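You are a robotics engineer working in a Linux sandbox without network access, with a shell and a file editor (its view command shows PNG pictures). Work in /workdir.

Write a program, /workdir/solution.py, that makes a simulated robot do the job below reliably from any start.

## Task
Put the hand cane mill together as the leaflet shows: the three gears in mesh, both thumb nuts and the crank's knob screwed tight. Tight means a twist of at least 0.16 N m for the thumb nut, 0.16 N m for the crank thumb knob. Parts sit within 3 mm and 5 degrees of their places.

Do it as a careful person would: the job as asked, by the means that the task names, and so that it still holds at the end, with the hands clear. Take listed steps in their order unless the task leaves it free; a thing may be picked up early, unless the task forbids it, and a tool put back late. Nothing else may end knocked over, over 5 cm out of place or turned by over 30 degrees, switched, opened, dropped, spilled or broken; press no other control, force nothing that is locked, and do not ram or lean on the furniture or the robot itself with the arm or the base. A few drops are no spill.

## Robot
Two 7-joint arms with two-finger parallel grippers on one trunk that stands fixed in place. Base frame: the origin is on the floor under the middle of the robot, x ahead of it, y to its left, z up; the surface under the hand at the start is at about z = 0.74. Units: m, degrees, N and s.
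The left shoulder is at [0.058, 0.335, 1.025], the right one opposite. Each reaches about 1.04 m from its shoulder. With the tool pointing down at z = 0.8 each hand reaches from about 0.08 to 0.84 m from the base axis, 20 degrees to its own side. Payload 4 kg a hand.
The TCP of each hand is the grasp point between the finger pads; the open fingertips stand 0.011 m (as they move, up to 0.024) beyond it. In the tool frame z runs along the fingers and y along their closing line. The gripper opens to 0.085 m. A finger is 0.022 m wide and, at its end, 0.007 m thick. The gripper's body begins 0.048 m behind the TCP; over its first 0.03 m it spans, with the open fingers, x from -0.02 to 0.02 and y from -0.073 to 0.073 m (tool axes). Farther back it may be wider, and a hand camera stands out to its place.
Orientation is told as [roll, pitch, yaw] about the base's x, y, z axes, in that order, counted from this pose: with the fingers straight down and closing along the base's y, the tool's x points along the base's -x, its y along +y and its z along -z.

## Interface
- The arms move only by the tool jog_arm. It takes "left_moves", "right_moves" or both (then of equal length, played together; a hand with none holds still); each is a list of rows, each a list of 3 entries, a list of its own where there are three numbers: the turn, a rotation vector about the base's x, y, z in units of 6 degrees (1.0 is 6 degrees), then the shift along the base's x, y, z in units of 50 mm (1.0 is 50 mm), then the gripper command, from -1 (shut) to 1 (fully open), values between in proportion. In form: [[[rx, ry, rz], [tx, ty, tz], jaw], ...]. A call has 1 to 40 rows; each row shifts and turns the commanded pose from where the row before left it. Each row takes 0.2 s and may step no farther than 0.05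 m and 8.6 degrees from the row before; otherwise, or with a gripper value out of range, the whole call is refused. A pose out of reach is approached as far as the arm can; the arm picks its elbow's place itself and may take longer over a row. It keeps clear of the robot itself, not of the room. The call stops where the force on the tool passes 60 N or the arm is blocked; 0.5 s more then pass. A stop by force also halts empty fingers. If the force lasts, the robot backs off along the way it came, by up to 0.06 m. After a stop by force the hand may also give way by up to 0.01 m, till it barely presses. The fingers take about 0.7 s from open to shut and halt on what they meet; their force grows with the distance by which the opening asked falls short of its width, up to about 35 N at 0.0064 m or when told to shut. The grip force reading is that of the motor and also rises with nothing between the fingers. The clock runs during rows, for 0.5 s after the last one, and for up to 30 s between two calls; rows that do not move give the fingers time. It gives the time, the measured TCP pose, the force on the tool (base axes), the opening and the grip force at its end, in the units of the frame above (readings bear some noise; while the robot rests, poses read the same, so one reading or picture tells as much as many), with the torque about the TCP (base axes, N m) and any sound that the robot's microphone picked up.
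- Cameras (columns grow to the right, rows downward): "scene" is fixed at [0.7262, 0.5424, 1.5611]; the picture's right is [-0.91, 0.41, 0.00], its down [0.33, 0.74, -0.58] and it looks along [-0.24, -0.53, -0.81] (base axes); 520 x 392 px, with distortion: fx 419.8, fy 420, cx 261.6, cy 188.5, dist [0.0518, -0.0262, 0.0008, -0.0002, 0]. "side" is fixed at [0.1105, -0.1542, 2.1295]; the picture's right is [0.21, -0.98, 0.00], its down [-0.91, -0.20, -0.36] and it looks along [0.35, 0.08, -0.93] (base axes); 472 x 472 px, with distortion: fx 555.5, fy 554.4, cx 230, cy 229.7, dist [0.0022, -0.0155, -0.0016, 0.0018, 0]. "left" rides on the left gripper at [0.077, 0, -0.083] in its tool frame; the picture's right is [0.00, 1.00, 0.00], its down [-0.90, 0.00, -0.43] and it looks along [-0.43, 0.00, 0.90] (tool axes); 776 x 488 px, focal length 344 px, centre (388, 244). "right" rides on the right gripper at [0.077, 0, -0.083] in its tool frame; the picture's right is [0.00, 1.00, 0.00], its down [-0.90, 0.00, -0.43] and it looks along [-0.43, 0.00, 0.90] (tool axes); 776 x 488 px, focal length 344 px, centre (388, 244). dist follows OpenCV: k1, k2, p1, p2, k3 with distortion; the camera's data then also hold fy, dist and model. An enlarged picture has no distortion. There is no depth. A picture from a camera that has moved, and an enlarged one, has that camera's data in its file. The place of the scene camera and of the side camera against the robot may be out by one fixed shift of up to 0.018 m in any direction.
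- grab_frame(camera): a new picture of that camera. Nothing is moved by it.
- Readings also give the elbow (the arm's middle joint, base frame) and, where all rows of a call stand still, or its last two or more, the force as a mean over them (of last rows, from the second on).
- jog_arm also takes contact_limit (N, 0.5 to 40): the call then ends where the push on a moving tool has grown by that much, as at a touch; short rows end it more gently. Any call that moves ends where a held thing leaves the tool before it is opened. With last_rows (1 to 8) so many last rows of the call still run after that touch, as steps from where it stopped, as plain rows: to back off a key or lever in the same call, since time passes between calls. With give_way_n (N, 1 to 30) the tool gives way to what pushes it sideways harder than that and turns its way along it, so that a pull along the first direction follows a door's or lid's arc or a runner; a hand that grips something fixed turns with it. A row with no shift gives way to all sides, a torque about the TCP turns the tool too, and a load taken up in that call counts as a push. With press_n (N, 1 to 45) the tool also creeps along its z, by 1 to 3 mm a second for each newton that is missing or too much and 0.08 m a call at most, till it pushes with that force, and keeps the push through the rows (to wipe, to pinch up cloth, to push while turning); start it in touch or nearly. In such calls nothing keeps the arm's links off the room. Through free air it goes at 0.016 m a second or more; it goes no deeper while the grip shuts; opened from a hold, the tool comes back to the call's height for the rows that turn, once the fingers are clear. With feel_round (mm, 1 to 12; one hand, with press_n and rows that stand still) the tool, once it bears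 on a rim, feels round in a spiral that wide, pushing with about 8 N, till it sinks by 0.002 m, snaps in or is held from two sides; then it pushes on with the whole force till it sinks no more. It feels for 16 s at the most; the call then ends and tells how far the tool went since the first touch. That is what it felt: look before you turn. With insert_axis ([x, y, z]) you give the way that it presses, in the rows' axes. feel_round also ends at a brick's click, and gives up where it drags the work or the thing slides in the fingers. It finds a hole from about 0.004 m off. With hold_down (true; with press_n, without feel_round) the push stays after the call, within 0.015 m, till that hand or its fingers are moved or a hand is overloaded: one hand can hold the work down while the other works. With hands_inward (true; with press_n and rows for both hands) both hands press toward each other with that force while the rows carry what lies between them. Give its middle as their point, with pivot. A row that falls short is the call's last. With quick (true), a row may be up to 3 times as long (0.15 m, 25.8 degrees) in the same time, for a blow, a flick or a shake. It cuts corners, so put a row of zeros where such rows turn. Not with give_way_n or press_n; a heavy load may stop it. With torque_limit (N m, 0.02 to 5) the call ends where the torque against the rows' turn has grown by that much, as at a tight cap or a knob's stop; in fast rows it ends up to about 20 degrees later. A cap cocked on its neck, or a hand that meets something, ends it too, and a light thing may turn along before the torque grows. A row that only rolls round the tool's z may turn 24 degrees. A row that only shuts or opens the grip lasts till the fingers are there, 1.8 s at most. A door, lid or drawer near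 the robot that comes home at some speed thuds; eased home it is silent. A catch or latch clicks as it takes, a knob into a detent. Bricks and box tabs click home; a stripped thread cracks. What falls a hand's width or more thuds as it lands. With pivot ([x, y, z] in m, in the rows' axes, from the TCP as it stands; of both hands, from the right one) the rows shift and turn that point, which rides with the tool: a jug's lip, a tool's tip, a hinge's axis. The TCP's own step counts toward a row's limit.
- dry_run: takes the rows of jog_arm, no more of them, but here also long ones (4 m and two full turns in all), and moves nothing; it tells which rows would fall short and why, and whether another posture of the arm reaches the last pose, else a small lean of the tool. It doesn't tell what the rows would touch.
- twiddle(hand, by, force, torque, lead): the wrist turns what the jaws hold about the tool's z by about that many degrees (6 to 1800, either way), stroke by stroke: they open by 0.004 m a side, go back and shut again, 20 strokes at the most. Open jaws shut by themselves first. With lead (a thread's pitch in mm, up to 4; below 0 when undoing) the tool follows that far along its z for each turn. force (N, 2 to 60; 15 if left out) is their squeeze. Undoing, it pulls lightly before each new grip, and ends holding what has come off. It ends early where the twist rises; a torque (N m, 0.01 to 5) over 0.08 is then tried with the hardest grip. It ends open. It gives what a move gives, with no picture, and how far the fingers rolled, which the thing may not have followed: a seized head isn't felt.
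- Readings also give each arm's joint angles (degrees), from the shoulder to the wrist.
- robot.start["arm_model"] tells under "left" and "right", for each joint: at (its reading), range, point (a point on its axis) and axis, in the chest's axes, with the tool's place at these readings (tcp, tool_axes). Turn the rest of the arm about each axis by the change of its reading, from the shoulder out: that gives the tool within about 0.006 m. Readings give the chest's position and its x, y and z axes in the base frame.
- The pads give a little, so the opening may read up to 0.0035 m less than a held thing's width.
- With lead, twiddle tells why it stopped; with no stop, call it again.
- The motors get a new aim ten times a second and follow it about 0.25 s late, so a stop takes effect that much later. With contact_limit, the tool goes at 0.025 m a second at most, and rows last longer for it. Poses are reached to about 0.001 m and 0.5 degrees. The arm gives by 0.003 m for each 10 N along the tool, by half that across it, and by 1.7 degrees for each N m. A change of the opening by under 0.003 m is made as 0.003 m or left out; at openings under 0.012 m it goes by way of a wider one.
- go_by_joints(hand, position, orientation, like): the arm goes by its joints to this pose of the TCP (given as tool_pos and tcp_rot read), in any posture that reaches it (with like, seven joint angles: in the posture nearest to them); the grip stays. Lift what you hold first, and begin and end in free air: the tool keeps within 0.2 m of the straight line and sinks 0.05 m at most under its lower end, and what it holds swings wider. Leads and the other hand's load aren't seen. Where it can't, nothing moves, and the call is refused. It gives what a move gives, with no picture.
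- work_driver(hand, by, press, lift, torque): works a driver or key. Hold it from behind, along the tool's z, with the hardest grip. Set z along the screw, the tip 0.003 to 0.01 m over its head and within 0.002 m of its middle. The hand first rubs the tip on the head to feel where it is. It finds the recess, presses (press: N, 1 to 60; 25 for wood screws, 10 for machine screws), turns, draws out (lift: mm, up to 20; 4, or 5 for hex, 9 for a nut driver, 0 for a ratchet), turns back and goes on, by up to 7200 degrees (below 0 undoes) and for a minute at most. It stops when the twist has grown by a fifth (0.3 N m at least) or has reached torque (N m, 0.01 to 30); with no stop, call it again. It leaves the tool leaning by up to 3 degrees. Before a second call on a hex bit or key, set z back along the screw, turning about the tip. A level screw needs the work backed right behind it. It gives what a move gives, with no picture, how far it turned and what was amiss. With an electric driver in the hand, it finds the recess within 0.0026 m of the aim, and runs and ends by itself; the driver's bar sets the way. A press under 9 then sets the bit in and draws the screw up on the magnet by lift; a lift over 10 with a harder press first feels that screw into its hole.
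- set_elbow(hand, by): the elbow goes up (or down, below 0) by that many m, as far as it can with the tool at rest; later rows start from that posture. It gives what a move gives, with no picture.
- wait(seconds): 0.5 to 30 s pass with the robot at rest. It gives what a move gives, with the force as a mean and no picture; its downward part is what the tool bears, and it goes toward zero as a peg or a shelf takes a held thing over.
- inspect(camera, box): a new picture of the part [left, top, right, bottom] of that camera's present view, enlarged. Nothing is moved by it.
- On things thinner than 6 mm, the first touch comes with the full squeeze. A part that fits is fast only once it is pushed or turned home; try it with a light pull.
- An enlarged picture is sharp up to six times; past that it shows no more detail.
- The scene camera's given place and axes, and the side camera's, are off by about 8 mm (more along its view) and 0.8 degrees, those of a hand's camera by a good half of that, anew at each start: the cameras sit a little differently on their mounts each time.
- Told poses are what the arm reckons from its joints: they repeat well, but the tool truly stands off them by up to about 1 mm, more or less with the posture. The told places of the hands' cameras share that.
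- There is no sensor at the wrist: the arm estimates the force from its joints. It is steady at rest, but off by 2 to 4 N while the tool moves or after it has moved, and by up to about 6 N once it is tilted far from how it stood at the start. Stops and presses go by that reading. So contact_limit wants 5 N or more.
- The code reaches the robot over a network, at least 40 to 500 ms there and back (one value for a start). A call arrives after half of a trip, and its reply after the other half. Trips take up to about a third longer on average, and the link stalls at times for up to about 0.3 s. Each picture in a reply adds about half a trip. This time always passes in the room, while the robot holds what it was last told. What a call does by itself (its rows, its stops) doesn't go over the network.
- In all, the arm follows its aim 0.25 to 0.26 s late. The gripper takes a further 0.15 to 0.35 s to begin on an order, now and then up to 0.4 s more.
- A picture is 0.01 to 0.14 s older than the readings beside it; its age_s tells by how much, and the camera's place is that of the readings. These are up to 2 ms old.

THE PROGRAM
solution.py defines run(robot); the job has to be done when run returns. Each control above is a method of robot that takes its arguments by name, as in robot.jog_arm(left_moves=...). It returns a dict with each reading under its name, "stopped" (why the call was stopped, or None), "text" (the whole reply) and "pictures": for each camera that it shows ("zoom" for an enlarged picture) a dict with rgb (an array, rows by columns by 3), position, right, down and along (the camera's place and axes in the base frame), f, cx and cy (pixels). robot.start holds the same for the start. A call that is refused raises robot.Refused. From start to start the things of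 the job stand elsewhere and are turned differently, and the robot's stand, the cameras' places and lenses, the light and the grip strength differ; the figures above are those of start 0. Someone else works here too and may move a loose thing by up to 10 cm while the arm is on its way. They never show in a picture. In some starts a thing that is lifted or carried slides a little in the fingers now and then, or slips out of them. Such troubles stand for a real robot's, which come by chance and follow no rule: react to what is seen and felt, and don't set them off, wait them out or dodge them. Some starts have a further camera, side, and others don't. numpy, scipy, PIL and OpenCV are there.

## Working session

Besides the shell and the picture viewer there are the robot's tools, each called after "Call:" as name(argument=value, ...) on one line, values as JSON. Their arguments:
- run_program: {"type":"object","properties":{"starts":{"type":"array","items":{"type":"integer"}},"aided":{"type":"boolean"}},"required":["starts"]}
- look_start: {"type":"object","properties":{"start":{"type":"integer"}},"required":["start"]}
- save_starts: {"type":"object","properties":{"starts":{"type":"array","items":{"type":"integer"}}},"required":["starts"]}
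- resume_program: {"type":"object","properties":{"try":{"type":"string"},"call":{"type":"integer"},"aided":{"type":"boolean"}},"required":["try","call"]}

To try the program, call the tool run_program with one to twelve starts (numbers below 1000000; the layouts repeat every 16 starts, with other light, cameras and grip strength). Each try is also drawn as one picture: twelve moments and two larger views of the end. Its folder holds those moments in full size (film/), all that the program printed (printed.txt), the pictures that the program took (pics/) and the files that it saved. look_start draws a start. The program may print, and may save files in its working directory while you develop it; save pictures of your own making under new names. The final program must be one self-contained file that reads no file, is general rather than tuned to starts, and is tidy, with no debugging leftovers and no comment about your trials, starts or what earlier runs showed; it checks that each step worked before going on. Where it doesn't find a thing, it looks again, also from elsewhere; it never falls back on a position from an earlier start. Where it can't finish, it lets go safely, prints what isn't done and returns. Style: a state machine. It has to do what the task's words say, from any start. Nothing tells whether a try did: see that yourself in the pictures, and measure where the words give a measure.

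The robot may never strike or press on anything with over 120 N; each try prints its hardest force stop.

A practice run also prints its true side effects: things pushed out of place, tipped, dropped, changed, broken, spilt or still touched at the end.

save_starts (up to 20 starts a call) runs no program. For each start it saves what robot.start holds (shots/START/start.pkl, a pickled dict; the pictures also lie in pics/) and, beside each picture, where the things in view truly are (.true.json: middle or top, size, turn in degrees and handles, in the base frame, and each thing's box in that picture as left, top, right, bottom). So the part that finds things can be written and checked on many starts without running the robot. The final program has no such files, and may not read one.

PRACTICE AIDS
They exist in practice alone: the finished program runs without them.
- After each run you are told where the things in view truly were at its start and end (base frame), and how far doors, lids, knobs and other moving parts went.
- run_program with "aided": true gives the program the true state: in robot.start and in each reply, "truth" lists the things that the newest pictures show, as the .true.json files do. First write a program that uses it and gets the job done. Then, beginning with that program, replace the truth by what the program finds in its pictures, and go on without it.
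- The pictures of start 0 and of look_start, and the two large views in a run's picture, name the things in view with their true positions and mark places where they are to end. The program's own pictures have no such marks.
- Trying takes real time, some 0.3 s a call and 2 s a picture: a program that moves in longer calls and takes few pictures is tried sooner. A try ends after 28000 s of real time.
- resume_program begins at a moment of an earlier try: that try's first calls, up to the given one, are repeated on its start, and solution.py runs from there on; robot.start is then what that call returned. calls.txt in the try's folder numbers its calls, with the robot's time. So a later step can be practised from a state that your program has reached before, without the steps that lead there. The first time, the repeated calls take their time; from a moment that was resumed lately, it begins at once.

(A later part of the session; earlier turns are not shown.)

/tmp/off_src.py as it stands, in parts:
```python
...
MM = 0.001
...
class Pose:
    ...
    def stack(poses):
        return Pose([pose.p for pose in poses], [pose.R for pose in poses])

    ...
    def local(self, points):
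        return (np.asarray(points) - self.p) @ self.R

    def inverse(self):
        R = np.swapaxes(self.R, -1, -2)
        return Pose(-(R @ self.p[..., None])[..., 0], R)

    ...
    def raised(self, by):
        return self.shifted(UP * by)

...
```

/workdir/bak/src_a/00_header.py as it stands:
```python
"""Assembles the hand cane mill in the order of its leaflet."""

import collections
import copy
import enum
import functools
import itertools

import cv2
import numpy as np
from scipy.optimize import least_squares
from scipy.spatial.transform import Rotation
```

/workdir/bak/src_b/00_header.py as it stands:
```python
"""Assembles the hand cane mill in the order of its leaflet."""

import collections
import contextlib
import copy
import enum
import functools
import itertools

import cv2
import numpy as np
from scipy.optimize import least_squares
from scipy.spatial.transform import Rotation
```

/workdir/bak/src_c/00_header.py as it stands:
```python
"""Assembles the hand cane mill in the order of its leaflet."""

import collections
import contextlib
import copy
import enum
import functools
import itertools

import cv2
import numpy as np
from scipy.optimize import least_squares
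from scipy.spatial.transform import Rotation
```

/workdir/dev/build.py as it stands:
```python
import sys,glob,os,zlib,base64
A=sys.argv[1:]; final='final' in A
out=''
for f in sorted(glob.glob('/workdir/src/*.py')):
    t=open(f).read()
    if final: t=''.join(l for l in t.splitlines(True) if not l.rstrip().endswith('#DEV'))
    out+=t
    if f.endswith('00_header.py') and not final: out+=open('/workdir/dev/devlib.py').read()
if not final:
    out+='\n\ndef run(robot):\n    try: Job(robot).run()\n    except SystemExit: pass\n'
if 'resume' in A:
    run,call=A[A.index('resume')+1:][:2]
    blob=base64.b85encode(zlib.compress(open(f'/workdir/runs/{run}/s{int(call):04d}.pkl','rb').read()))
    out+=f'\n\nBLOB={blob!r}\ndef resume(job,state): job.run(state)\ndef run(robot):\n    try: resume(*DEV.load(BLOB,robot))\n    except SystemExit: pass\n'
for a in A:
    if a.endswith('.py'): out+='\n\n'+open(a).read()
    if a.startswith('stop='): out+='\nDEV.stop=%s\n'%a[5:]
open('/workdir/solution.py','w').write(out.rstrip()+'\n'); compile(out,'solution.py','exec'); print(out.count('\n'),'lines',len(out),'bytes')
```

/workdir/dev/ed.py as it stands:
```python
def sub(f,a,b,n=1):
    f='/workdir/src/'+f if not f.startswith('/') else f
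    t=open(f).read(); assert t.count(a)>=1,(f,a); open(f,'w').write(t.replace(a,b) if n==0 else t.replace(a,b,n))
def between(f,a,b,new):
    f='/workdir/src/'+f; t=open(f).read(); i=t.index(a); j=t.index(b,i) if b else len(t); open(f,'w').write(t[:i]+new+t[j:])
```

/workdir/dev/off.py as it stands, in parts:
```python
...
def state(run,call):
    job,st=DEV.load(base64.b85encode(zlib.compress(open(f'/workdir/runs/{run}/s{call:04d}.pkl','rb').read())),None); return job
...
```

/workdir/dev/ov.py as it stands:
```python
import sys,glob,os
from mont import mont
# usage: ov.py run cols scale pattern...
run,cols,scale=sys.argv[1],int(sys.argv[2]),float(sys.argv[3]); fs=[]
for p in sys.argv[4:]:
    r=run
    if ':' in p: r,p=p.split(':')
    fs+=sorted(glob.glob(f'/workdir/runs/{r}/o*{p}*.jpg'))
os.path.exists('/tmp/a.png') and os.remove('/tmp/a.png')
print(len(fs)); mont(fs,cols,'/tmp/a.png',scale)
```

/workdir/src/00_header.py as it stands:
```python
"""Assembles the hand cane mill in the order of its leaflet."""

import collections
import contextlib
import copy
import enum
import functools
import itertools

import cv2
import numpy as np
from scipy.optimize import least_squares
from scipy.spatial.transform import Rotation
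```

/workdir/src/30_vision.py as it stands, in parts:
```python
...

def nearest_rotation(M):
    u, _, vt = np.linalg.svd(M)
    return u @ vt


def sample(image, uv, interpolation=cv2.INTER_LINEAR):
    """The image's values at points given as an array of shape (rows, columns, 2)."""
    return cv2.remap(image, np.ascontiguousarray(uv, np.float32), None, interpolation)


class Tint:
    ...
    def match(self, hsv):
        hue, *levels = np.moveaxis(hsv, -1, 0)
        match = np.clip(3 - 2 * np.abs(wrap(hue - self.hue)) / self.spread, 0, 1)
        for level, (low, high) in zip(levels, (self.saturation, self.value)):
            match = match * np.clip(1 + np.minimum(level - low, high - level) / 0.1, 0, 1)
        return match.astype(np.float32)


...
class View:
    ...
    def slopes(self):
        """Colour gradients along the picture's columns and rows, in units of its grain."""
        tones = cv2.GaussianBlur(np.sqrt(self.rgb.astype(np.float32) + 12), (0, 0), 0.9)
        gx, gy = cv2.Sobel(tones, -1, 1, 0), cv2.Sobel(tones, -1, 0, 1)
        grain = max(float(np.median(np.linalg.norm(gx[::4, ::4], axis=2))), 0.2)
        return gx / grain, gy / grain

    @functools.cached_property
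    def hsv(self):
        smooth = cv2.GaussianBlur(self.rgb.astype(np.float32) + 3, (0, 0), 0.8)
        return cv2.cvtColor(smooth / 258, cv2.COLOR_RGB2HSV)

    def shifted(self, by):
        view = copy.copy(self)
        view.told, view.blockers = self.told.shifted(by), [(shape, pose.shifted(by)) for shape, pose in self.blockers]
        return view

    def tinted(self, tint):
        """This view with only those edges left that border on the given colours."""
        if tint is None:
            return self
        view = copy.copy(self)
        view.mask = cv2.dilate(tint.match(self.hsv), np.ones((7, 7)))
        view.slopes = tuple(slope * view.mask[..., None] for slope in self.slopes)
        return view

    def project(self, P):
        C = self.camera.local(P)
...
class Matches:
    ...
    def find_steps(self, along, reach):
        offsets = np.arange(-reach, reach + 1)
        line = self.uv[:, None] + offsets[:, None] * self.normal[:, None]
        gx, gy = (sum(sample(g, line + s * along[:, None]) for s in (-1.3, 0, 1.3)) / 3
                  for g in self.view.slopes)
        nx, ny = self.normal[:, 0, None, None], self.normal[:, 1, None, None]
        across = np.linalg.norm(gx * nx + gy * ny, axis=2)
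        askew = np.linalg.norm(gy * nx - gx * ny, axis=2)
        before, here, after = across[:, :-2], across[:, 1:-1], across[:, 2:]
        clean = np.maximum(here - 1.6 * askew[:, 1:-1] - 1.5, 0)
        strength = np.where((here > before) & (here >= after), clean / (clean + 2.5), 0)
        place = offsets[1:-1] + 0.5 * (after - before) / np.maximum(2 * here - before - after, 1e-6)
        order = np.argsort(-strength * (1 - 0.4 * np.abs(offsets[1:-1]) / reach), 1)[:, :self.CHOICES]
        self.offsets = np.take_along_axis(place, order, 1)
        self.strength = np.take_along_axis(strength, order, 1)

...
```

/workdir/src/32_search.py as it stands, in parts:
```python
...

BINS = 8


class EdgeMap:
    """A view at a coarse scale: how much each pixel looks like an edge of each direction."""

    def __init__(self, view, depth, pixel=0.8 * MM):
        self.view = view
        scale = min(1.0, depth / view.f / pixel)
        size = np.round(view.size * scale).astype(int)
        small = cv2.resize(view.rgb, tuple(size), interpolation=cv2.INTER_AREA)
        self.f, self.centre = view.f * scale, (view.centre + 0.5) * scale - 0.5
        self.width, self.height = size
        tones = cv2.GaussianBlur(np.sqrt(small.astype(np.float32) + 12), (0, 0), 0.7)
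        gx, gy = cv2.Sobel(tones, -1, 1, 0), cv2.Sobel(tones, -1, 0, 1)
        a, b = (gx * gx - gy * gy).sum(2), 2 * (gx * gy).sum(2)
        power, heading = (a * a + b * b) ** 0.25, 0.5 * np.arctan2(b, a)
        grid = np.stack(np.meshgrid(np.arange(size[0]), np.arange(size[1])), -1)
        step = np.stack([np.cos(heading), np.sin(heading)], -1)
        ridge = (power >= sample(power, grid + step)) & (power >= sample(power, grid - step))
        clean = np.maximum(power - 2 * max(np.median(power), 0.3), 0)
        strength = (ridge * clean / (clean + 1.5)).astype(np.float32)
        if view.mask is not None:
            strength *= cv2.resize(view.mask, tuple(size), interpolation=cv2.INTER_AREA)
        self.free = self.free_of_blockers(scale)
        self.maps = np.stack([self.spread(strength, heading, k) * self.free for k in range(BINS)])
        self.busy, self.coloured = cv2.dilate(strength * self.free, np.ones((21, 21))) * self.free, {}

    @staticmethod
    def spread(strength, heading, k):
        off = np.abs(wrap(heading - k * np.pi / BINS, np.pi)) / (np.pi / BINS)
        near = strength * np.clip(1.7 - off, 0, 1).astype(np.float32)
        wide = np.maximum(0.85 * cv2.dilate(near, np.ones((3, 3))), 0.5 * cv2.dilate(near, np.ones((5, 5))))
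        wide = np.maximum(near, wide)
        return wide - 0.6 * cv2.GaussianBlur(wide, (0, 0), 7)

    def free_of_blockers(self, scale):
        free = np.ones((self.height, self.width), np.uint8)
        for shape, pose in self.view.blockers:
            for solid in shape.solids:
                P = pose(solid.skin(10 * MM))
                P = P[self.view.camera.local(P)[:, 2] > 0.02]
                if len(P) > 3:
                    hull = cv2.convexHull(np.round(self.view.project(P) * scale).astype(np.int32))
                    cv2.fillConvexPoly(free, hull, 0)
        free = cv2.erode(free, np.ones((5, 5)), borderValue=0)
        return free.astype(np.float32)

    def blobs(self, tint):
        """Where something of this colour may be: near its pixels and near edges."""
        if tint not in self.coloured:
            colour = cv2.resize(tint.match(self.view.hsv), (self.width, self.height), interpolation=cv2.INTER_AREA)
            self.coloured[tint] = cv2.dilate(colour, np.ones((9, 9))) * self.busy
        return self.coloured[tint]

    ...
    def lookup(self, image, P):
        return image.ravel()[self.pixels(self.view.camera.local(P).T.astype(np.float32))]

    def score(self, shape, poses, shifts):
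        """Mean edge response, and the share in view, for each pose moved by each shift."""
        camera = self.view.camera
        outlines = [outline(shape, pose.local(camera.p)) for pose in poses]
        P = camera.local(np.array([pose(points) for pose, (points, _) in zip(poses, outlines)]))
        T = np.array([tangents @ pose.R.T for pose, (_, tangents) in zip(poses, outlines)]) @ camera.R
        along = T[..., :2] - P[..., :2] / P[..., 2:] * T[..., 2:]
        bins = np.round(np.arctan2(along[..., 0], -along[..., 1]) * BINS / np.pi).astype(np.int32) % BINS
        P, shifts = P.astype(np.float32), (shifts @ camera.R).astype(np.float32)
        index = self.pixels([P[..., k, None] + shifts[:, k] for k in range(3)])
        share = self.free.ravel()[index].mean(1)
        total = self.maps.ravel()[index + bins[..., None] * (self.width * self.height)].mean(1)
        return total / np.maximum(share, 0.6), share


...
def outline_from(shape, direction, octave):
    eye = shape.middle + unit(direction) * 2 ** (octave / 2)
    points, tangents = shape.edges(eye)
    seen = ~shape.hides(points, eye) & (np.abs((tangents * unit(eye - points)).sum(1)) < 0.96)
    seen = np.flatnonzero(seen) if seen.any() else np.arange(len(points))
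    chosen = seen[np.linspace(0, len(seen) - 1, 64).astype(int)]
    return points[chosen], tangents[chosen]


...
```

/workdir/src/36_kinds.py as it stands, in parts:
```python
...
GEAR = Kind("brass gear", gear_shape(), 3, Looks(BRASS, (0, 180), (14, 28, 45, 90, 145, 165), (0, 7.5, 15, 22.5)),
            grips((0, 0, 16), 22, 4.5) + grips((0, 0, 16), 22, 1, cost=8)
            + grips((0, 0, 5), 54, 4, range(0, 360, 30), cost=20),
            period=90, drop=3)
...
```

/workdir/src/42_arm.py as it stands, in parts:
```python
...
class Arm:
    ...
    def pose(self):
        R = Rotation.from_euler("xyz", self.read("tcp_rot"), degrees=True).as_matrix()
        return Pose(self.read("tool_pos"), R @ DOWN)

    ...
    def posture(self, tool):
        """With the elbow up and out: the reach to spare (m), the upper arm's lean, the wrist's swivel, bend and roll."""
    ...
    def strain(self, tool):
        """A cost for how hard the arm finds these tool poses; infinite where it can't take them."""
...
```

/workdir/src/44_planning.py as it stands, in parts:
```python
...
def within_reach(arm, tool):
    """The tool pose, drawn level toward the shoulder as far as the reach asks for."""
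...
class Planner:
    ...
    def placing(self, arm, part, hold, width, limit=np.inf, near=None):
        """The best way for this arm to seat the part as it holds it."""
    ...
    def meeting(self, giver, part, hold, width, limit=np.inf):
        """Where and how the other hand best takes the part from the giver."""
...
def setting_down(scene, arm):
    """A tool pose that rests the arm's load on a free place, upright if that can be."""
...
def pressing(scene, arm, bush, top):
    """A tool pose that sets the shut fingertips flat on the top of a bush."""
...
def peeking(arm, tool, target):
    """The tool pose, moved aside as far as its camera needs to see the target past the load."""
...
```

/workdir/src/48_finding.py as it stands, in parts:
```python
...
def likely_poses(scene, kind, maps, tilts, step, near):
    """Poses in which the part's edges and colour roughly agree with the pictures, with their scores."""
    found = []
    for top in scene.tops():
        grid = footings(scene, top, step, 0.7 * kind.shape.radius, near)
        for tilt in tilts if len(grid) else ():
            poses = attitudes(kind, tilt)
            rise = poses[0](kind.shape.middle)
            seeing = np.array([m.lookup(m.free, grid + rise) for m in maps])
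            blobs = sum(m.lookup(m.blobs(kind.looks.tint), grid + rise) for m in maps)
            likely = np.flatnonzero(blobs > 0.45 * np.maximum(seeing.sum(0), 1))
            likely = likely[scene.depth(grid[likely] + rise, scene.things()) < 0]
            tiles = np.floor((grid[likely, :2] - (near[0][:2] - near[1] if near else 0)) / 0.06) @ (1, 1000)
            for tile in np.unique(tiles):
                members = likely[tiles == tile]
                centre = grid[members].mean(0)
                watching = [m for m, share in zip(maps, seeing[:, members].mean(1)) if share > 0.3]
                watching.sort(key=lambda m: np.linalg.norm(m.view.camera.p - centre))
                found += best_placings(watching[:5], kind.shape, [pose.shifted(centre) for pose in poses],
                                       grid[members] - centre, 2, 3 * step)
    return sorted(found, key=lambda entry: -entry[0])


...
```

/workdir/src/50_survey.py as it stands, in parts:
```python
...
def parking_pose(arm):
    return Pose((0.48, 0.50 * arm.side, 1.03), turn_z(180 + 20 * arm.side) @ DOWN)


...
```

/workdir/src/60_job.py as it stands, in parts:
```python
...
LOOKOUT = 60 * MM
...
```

```bash
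cd /workdir/dev; cat > t37.py <<'EOF'
from off import *
import time
job=state('017_start49',176); sc=job.scene; top=(sc.base@job.step.seat).raised(19.5*MM).p
for a in job.arms:
    t=time.time(); p=pressing(sc,a,job.part,top); print(a.name,p.cost,p.tool and (p.tool.axis,p.tool.R[:,0]),time.time()-t)
    print('park',a.posture(parking_pose(a)),a.strain(parking_pose(a)))
job=state('017_start48',768); sc=job.scene; a=job.arm
pl=job.planner.placing(a,job.part,a.hold,a.span); seat=pl.tool@a.hold
lk=within_reach(a,pl.tool.raised(job.step.entry*MM+LOOKOUT)); pk=peeking(a,lk,seat.raised(12*MM).p); print('peek',lk.local(pk.p)*1000)
t=time.time(); s=setting_down(sc,a); print('set',s.cost,s.tool and s.tool.p,time.time()-t)
for f in sorted(glob.glob('/workdir/runs/017_start48/s*.pkl')):
    n=int(f[-8:-4])
    if 600<n<768:
        job=state('017_start48',n); a=job.arm
        if a.load and job.step.kind is GEAR and a.pose.p[2]<0.83:
            pl=job.planner.placing(a,job.part,a.hold,a.span); seat=pl.tool@a.hold
            lk=within_reach(a,pl.tool.raised(job.step.entry*MM+LOOKOUT)); pk=peeking(a,lk,seat.raised(12*MM).p); print(n,'peek',lk.local(pk.p)*1000)
job=state('017_start62',205); a=job.arm
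t=time.time(); s=setting_down(job.scene,a); print('set',s.cost,s.tool and (s.tool.p,(s.tool@a.hold).tilt),time.time()-t)
m=job.planner.meeting(a,job.part,a.hold,a.span); g=m.pose@a.hold.inverse(); print(m.cost,g.p,a.posture(g),a.other.posture(m.pose@m.grip.tool))
EOF
python3 t37.py; python3 ov.py 017_start49 2 1 0214_take 0226_take
```

```text
left inf None 0.002460002899169922
park (np.float64(0.18705230771000714), np.float64(22.182800855395435), np.float64(11.323469964234011), np.float64(76.19909868264433), np.float64(-8.95456206057675)) 0.2686368618173025
right 6.553763561195533 (array([ 0.,  0., -1.]), array([0.866, 0.5  , 0.   ])) 0.008061408996582031
park (np.float64(0.18409089134031142), np.float64(22.606099271649924), np.float64(11.32083002687852), np.float64(76.4190384735233), np.float64(9.083256730362178)) 0.27249770191086536
peek [ -0.    -50.     -0.051]
set 7.940007623278865 [ 0.41  -0.037  0.765] 0.14300990104675293
661 peek [0. 0. 0.]
700 peek [ 0.006 25.     0.069]
733 peek [0. 0. 0.]
set 51.467739931928506 (array([ 0.359, -0.127,  0.776]), np.float64(180.0)) 0.0340571403503418
29.232655468940752 [0.478 0.04  0.93 ] (np.float64(0.3167632554682041), np.float64(49.074927756285724), np.float64(79.7506863840085), np.float64(65.62201647169051), np.float64(98.29007105620698)) (np.float64(0.21936534566730592), np.float64(69.38468380282413), np.float64(76.0816365338894), np.float64(90.68063690427415), np.float64(-11.482911625904253))
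2
```

```bash
cd /workdir
python3 dev/build.py
```

```text
2702 lines 124660 bytes
```

Call:
run_program(starts=[65,67,69,70,71,73,74,75,76,77,78,68], aided=true)

```text
start 65: the simulator could not run this start; take another

start 67: the simulator could not run this start; take another

start 69: the simulator could not run this start; take another

start 70: the program did not end by itself; ended at 115 s after 77 calls; force stops 0; side effects: none; picture: runs/018_start70/film.png
truly, at the start (base frame, m): bronze bush middle [0.369, 0.107, 0.75], turned -141.0 degrees; long roller middle [0.759, 0.239, 0.807], turned -100.0 degrees; brass gear middle [0.451, -0.359, 0.757], turned 24.0 degrees; bronze bush middle [0.484, 0.116, 0.758], turned -177.0 degrees; short roller middle [0.591, 0.11, 0.803], turned 142.0 degrees; brass gear middle [0.513, -0.443, 0.759], turned -90.0 degrees; bronze bush middle [0.396, 0.023, 0.75], turned 35.0 degrees; short roller middle [0.751, 0.037, 0.803], turned -101.0 degrees; brass gear middle [0.539, -0.554, 0.759], turned -119.0 degrees; cane guide middle [0.618, 0.02, 0.779], turned -90.0 degrees; mill bridge middle [0.718, -0.445, 0.761], turned -90.0 degrees; spacer sleeve middle [0.726, 0.12, 0.783], turned -106.0 degrees; spacer sleeve middle [0.649, 0.216, 0.783], turned 65.0 degrees; mill crank middle [0.613, -0.399, 0.776], turned -90.0 degrees; thumb nut middle [0.424, -0.134, 0.747], turned -77.0 degrees; thumb nut middle [0.661, 0.057, 0.755], turned 171.0 degrees
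truly, at the end (base frame, m): bronze bush middle [0.369, 0.107, 0.75], turned -141.0 degrees; long roller middle [0.759, 0.239, 0.807], turned -100.0 degrees; brass gear middle [0.451, -0.359, 0.757], turned 24.0 degrees; bronze bush middle [0.484, 0.116, 0.758], turned -177.0 degrees; short roller middle [0.591, 0.11, 0.803], turned 142.0 degrees; brass gear middle [0.513, -0.443, 0.759], turned -90.0 degrees; bronze bush middle [0.396, 0.023, 0.75], turned 35.0 degrees; short roller middle [0.751, 0.037, 0.803], turned -101.0 degrees; brass gear middle [0.539, -0.554, 0.759], turned -119.0 degrees; cane guide middle [0.618, 0.02, 0.779], turned -90.0 degrees; mill bridge middle [0.718, -0.445, 0.761], turned -90.0 degrees; spacer sleeve middle [0.726, 0.12, 0.783], turned -106.0 degrees; spacer sleeve middle [0.649, 0.216, 0.783], turned 65.0 degrees; mill crank middle [0.613, -0.399, 0.776], turned -90.0 degrees; thumb nut middle [0.424, -0.134, 0.747], turned -77.0 degrees; thumb nut middle [0.661, 0.057, 0.755], turned 171.0 degrees

start 71: the simulator could not run this start; take another

start 73: the simulator could not run this start; take another

start 74: the simulator could not run this start; take another

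start 75: the simulator could not run this start; take another

start 76: the simulator could not run this start; take another

start 77: the simulator could not run this start; take another

start 78: the simulator could not run this start; take another

start 68: the simulator could not run this start; take another
```

```bash
cd /workdir; ls runs | tail -15; for d in runs/018*; do echo $d $(ls $d | wc -l); done; tail -5 runs/018_start70/log.txt | cut -c1-200; cat runs/018_start70/printed.txt | tail; tail -3 runs/018_start70/calls.txt; free -m; df -h /workdir /tmp | cat; nproc; du -sh runs
```

```text
017_start49
017_start50
017_start62
018_start65
018_start67
018_start68
018_start69
018_start70
018_start71
018_start73
018_start74
018_start75
018_start76
018_start77
018_start78
runs/018_start65 11
runs/018_start67 11
runs/018_start68 11
runs/018_start69 11
runs/018_start70 14
runs/018_start71 11
runs/018_start73 11
runs/018_start74 11
runs/018_start75 11
runs/018_start76 11
runs/018_start77 11
runs/018_start78 11
77 115s found brass gear 0.45 [513.55 -443.20 758.47] tilt 0.04
77 115s found brass gear 0.41 [539.69 -553.91 758.33] tilt 0.04
77 115s found brass gear 0.35 [452.01 -358.70 748.42] tilt 175.19
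77 115s   search cane guide False [np.float64(0.74), np.float64(0.41), np.float64(0.16), np.float64(0.05), np.float64(0.0), np.float64(0.0), np.float64(0.0), np.float64(0.0)]
77 115s found cane guide 0.74 [618.07 19.96 778.02] tilt 0.09
75 112.2 s dry_run
76 115.0 s jog_arm
77 115.1 s grab_frame
               total        used        free      shared  buff/cache   available
Mem:            3984         293        3759          13         111        3691
Swap:              0           0           0
Filesystem      Size  Used Avail Use% Mounted on
/dev/vda        252G  2.9G   79G   4% /
/dev/vda        252G  2.9G   79G   4% /
2
1.4G	runs
```

```bash
cd /workdir; ls -la --time-style=full-iso runs/018_start65 | cut -c24-; tail -2 runs/018_start6[5789]/log.txt | cut -c1-160; dmesg 2>/dev/null | tail -8; ls runs/018_start70
```

```text
nt    4096 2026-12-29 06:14:02.269786640 +0000 .
nt    4096 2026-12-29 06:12:28.761783222 +0000 ..
nt    4096 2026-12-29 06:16:32.037792114 +0000 .link
nt    1188 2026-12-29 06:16:36.237792267 +0000 log.txt
nt   75778 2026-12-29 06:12:16.592634328 +0000 o0012_calib.jpg
nt   67184 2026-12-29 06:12:21.776998059 +0000 o0015_calib.jpg
nt   74737 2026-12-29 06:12:30.429783283 +0000 o0018_calib.jpg
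nt   47609 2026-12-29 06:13:25.434763685 +0000 o0053_calib.jpg
nt   53895 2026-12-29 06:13:30.830359383 +0000 o0056_calib.jpg
nt   49799 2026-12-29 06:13:38.103564590 +0000 o0059_calib.jpg
nt    4096 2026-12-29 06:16:32.009792113 +0000 pics
nt       0 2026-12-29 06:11:50.357965472 +0000 printed.txt
nt  124660 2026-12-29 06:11:50.048758600 +0000 solution.py
nt 7983296 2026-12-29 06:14:02.285786641 +0000 survey0077.pkl
calls.txt
film
film.png
log.txt
o0012_calib.jpg
o0015_calib.jpg
o0018_calib.jpg
o0053_calib.jpg
o0056_calib.jpg
o0059_calib.jpg
pics
printed.txt
solution.py
survey0077.pkltail: option used in invalid context -- 2
```

```bash
cd /workdir/dev; cat > /tmp/e3.py <<'EOF'
import sys; sys.path.insert(0,'/workdir/dev')
from ed import *
sub('30_vision.py','''        """Colour gradients along the picture's columns and rows, in units of its grain."""''','''        """Colour gradients along the picture's columns and rows, in GRAIN units to its grain."""''')
sub('30_vision.py','''        return gx / grain, gy / grain
''','''        return [np.round(slope * (GRAIN / grain)).astype(np.int16) for slope in (gx, gy)]
''')
sub('30_vision.py','''def nearest_rotation(M):''','''GRAIN = 64
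HSV_STEPS = np.float32([360, 1, 1]) / 255


def nearest_rotation(M):''')
sub('30_vision.py','''        return cv2.cvtColor(smooth / 258, cv2.COLOR_RGB2HSV)
''','''        return np.round(cv2.cvtColor(smooth / 258, cv2.COLOR_RGB2HSV) / HSV_STEPS).astype(np.uint8)
''')
sub('30_vision.py','hue, *levels = np.moveaxis(hsv, -1, 0)','hue, *levels = np.moveaxis(hsv * HSV_STEPS, -1, 0)')
sub('30_vision.py','''        view = copy.copy(self)
        view.mask = cv2.dilate(tint.match(self.hsv), np.ones((7, 7)))
        view.slopes = tuple(slope * view.mask[..., None] for slope in self.slopes)
''','''        mask = cv2.dilate(tint.match(self.hsv), np.ones((7, 7)))
        slopes = [(slope * mask[..., None]).astype(np.int16) for slope in self.slopes]
        view = copy.copy(self)
        view.mask, view.slopes = mask, slopes
''')
sub('30_vision.py','''        gx, gy = (sum(sample(g, line + s * along[:, None]) for s in (-1.3, 0, 1.3)) / 3
                  for g in self.view.slopes)''','''        gx, gy = (sum(sample(g, line + s * along[:, None]) / np.float32(3 * GRAIN) for s in (-1.3, 0, 1.3))
                  for g in self.view.slopes)''')
sub('32_search.py','''        self.maps = np.stack([self.spread(strength, heading, k) * self.free for k in range(BINS)])
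        self.busy, self.coloured = cv2.dilate(strength * self.free, np.ones((21, 21))) * self.free, {}
''','''        self.maps = np.stack([percent(self.spread(strength, heading, k) * self.free) for k in range(BINS)])
        self.busy, self.coloured = percent(cv2.dilate(strength * self.free, np.ones((21, 21))) * self.free), {}
''')
sub('32_search.py','''class EdgeMap:
    """A view at a coarse scale: how much each pixel looks like an edge of each direction."""''','''def percent(shares):
    return np.round(100 * shares).astype(np.int8)


class EdgeMap:
    """A view at a coarse scale: how much (in percent) each pixel looks like an edge of each direction."""''')
sub('32_search.py','''        free = cv2.erode(free, np.ones((5, 5)), borderValue=0)
        return free.astype(np.float32)''','''        return cv2.erode(free, np.ones((5, 5)), borderValue=0)''')
sub('32_search.py','self.coloured[tint] = cv2.dilate(colour, np.ones((9, 9))) * self.busy','self.coloured[tint] = (cv2.dilate(colour, np.ones((9, 9))) * self.busy).astype(np.int8)')
sub('32_search.py','''        share = self.free.ravel()[index].mean(1)
        total = self.maps.ravel()[index + bins[..., None] * (self.width * self.height)].mean(1)
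''','''        share = self.free.ravel()[index].sum(1, np.int16) / OUTLINE_POINTS
        index += bins[..., None] * (self.width * self.height)
        total = self.maps.ravel()[index].sum(1, np.int16) / (100 * OUTLINE_POINTS)
''')
sub('32_search.py','BINS = 8\n','BINS = 8\nOUTLINE_POINTS = 64\n')
sub('32_search.py','len(seen) - 1, 64)','len(seen) - 1, OUTLINE_POINTS)')
sub('48_finding.py','blobs = sum(m.lookup(m.blobs(kind.looks.tint), grid + rise) for m in maps)','blobs = sum(m.lookup(m.blobs(kind.looks.tint), grid + rise) / 100 for m in maps)')
EOF
python3 /tmp/e3.py; python3 t38.py 018_start70; grep -n "uint8\|float32" devlib.py
```

```text
start 110 MB peak 111 now 1
loaded 137 MB peak 137 now 1
leaflet 209 MB peak 209 now 10
cloth 218 MB peak 218 now 10
parts 300 MB peak 286 now 95
mill bridge [ 719. -445.  760.] 0 0.71
brass gear [ 514. -443.  758.] 0 0.45
brass gear [ 540. -554.  758.] 0 0.41
brass gear [ 452. -359.  748.] 175 0.35
cane guide [618.  20. 778.] 0 0.74
bronze bush [369. 106. 750.] 0 0.74
bronze bush [397.  22. 750.] 0 0.74
bronze bush [484. 116. 757.] 0 0.69
spacer sleeve [649. 216. 782.] 0 0.86
spacer sleeve [726. 120. 782.] 0 0.82
long roller [759. 239. 806.] 0 0.64
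short roller [751.  37. 802.] 0 0.61
short roller [591. 110. 802.] 0 0.52
mill crank [ 614. -399.  775.] 0 0.6
crank thumb knob [ 614. -530.  756.] 0 0.72
thumb nut [661.  57. 754.] 0 0.71
thumb nut [ 425. -134.  746.] 0 0.55
42:                if isinstance(o,np.ndarray) and o.dtype==np.uint8 and o.size>1e5: return 'none'
43:                if isinstance(o,np.ndarray) and o.dtype==np.float32 and o.size>1e5: return 'none'
```

```bash
cd /workdir; rm -rf runs/018_start{65,67,68,69,71,73,74,75,76,77,78}
python3 dev/build.py; (while true; do free -m | awk '/Mem/{print strftime("%H:%M:%S"), $3, $7}'; sleep 20; done > /tmp/mem.txt 2>&1 &) 
```

```text
2712 lines 125085 bytes
```

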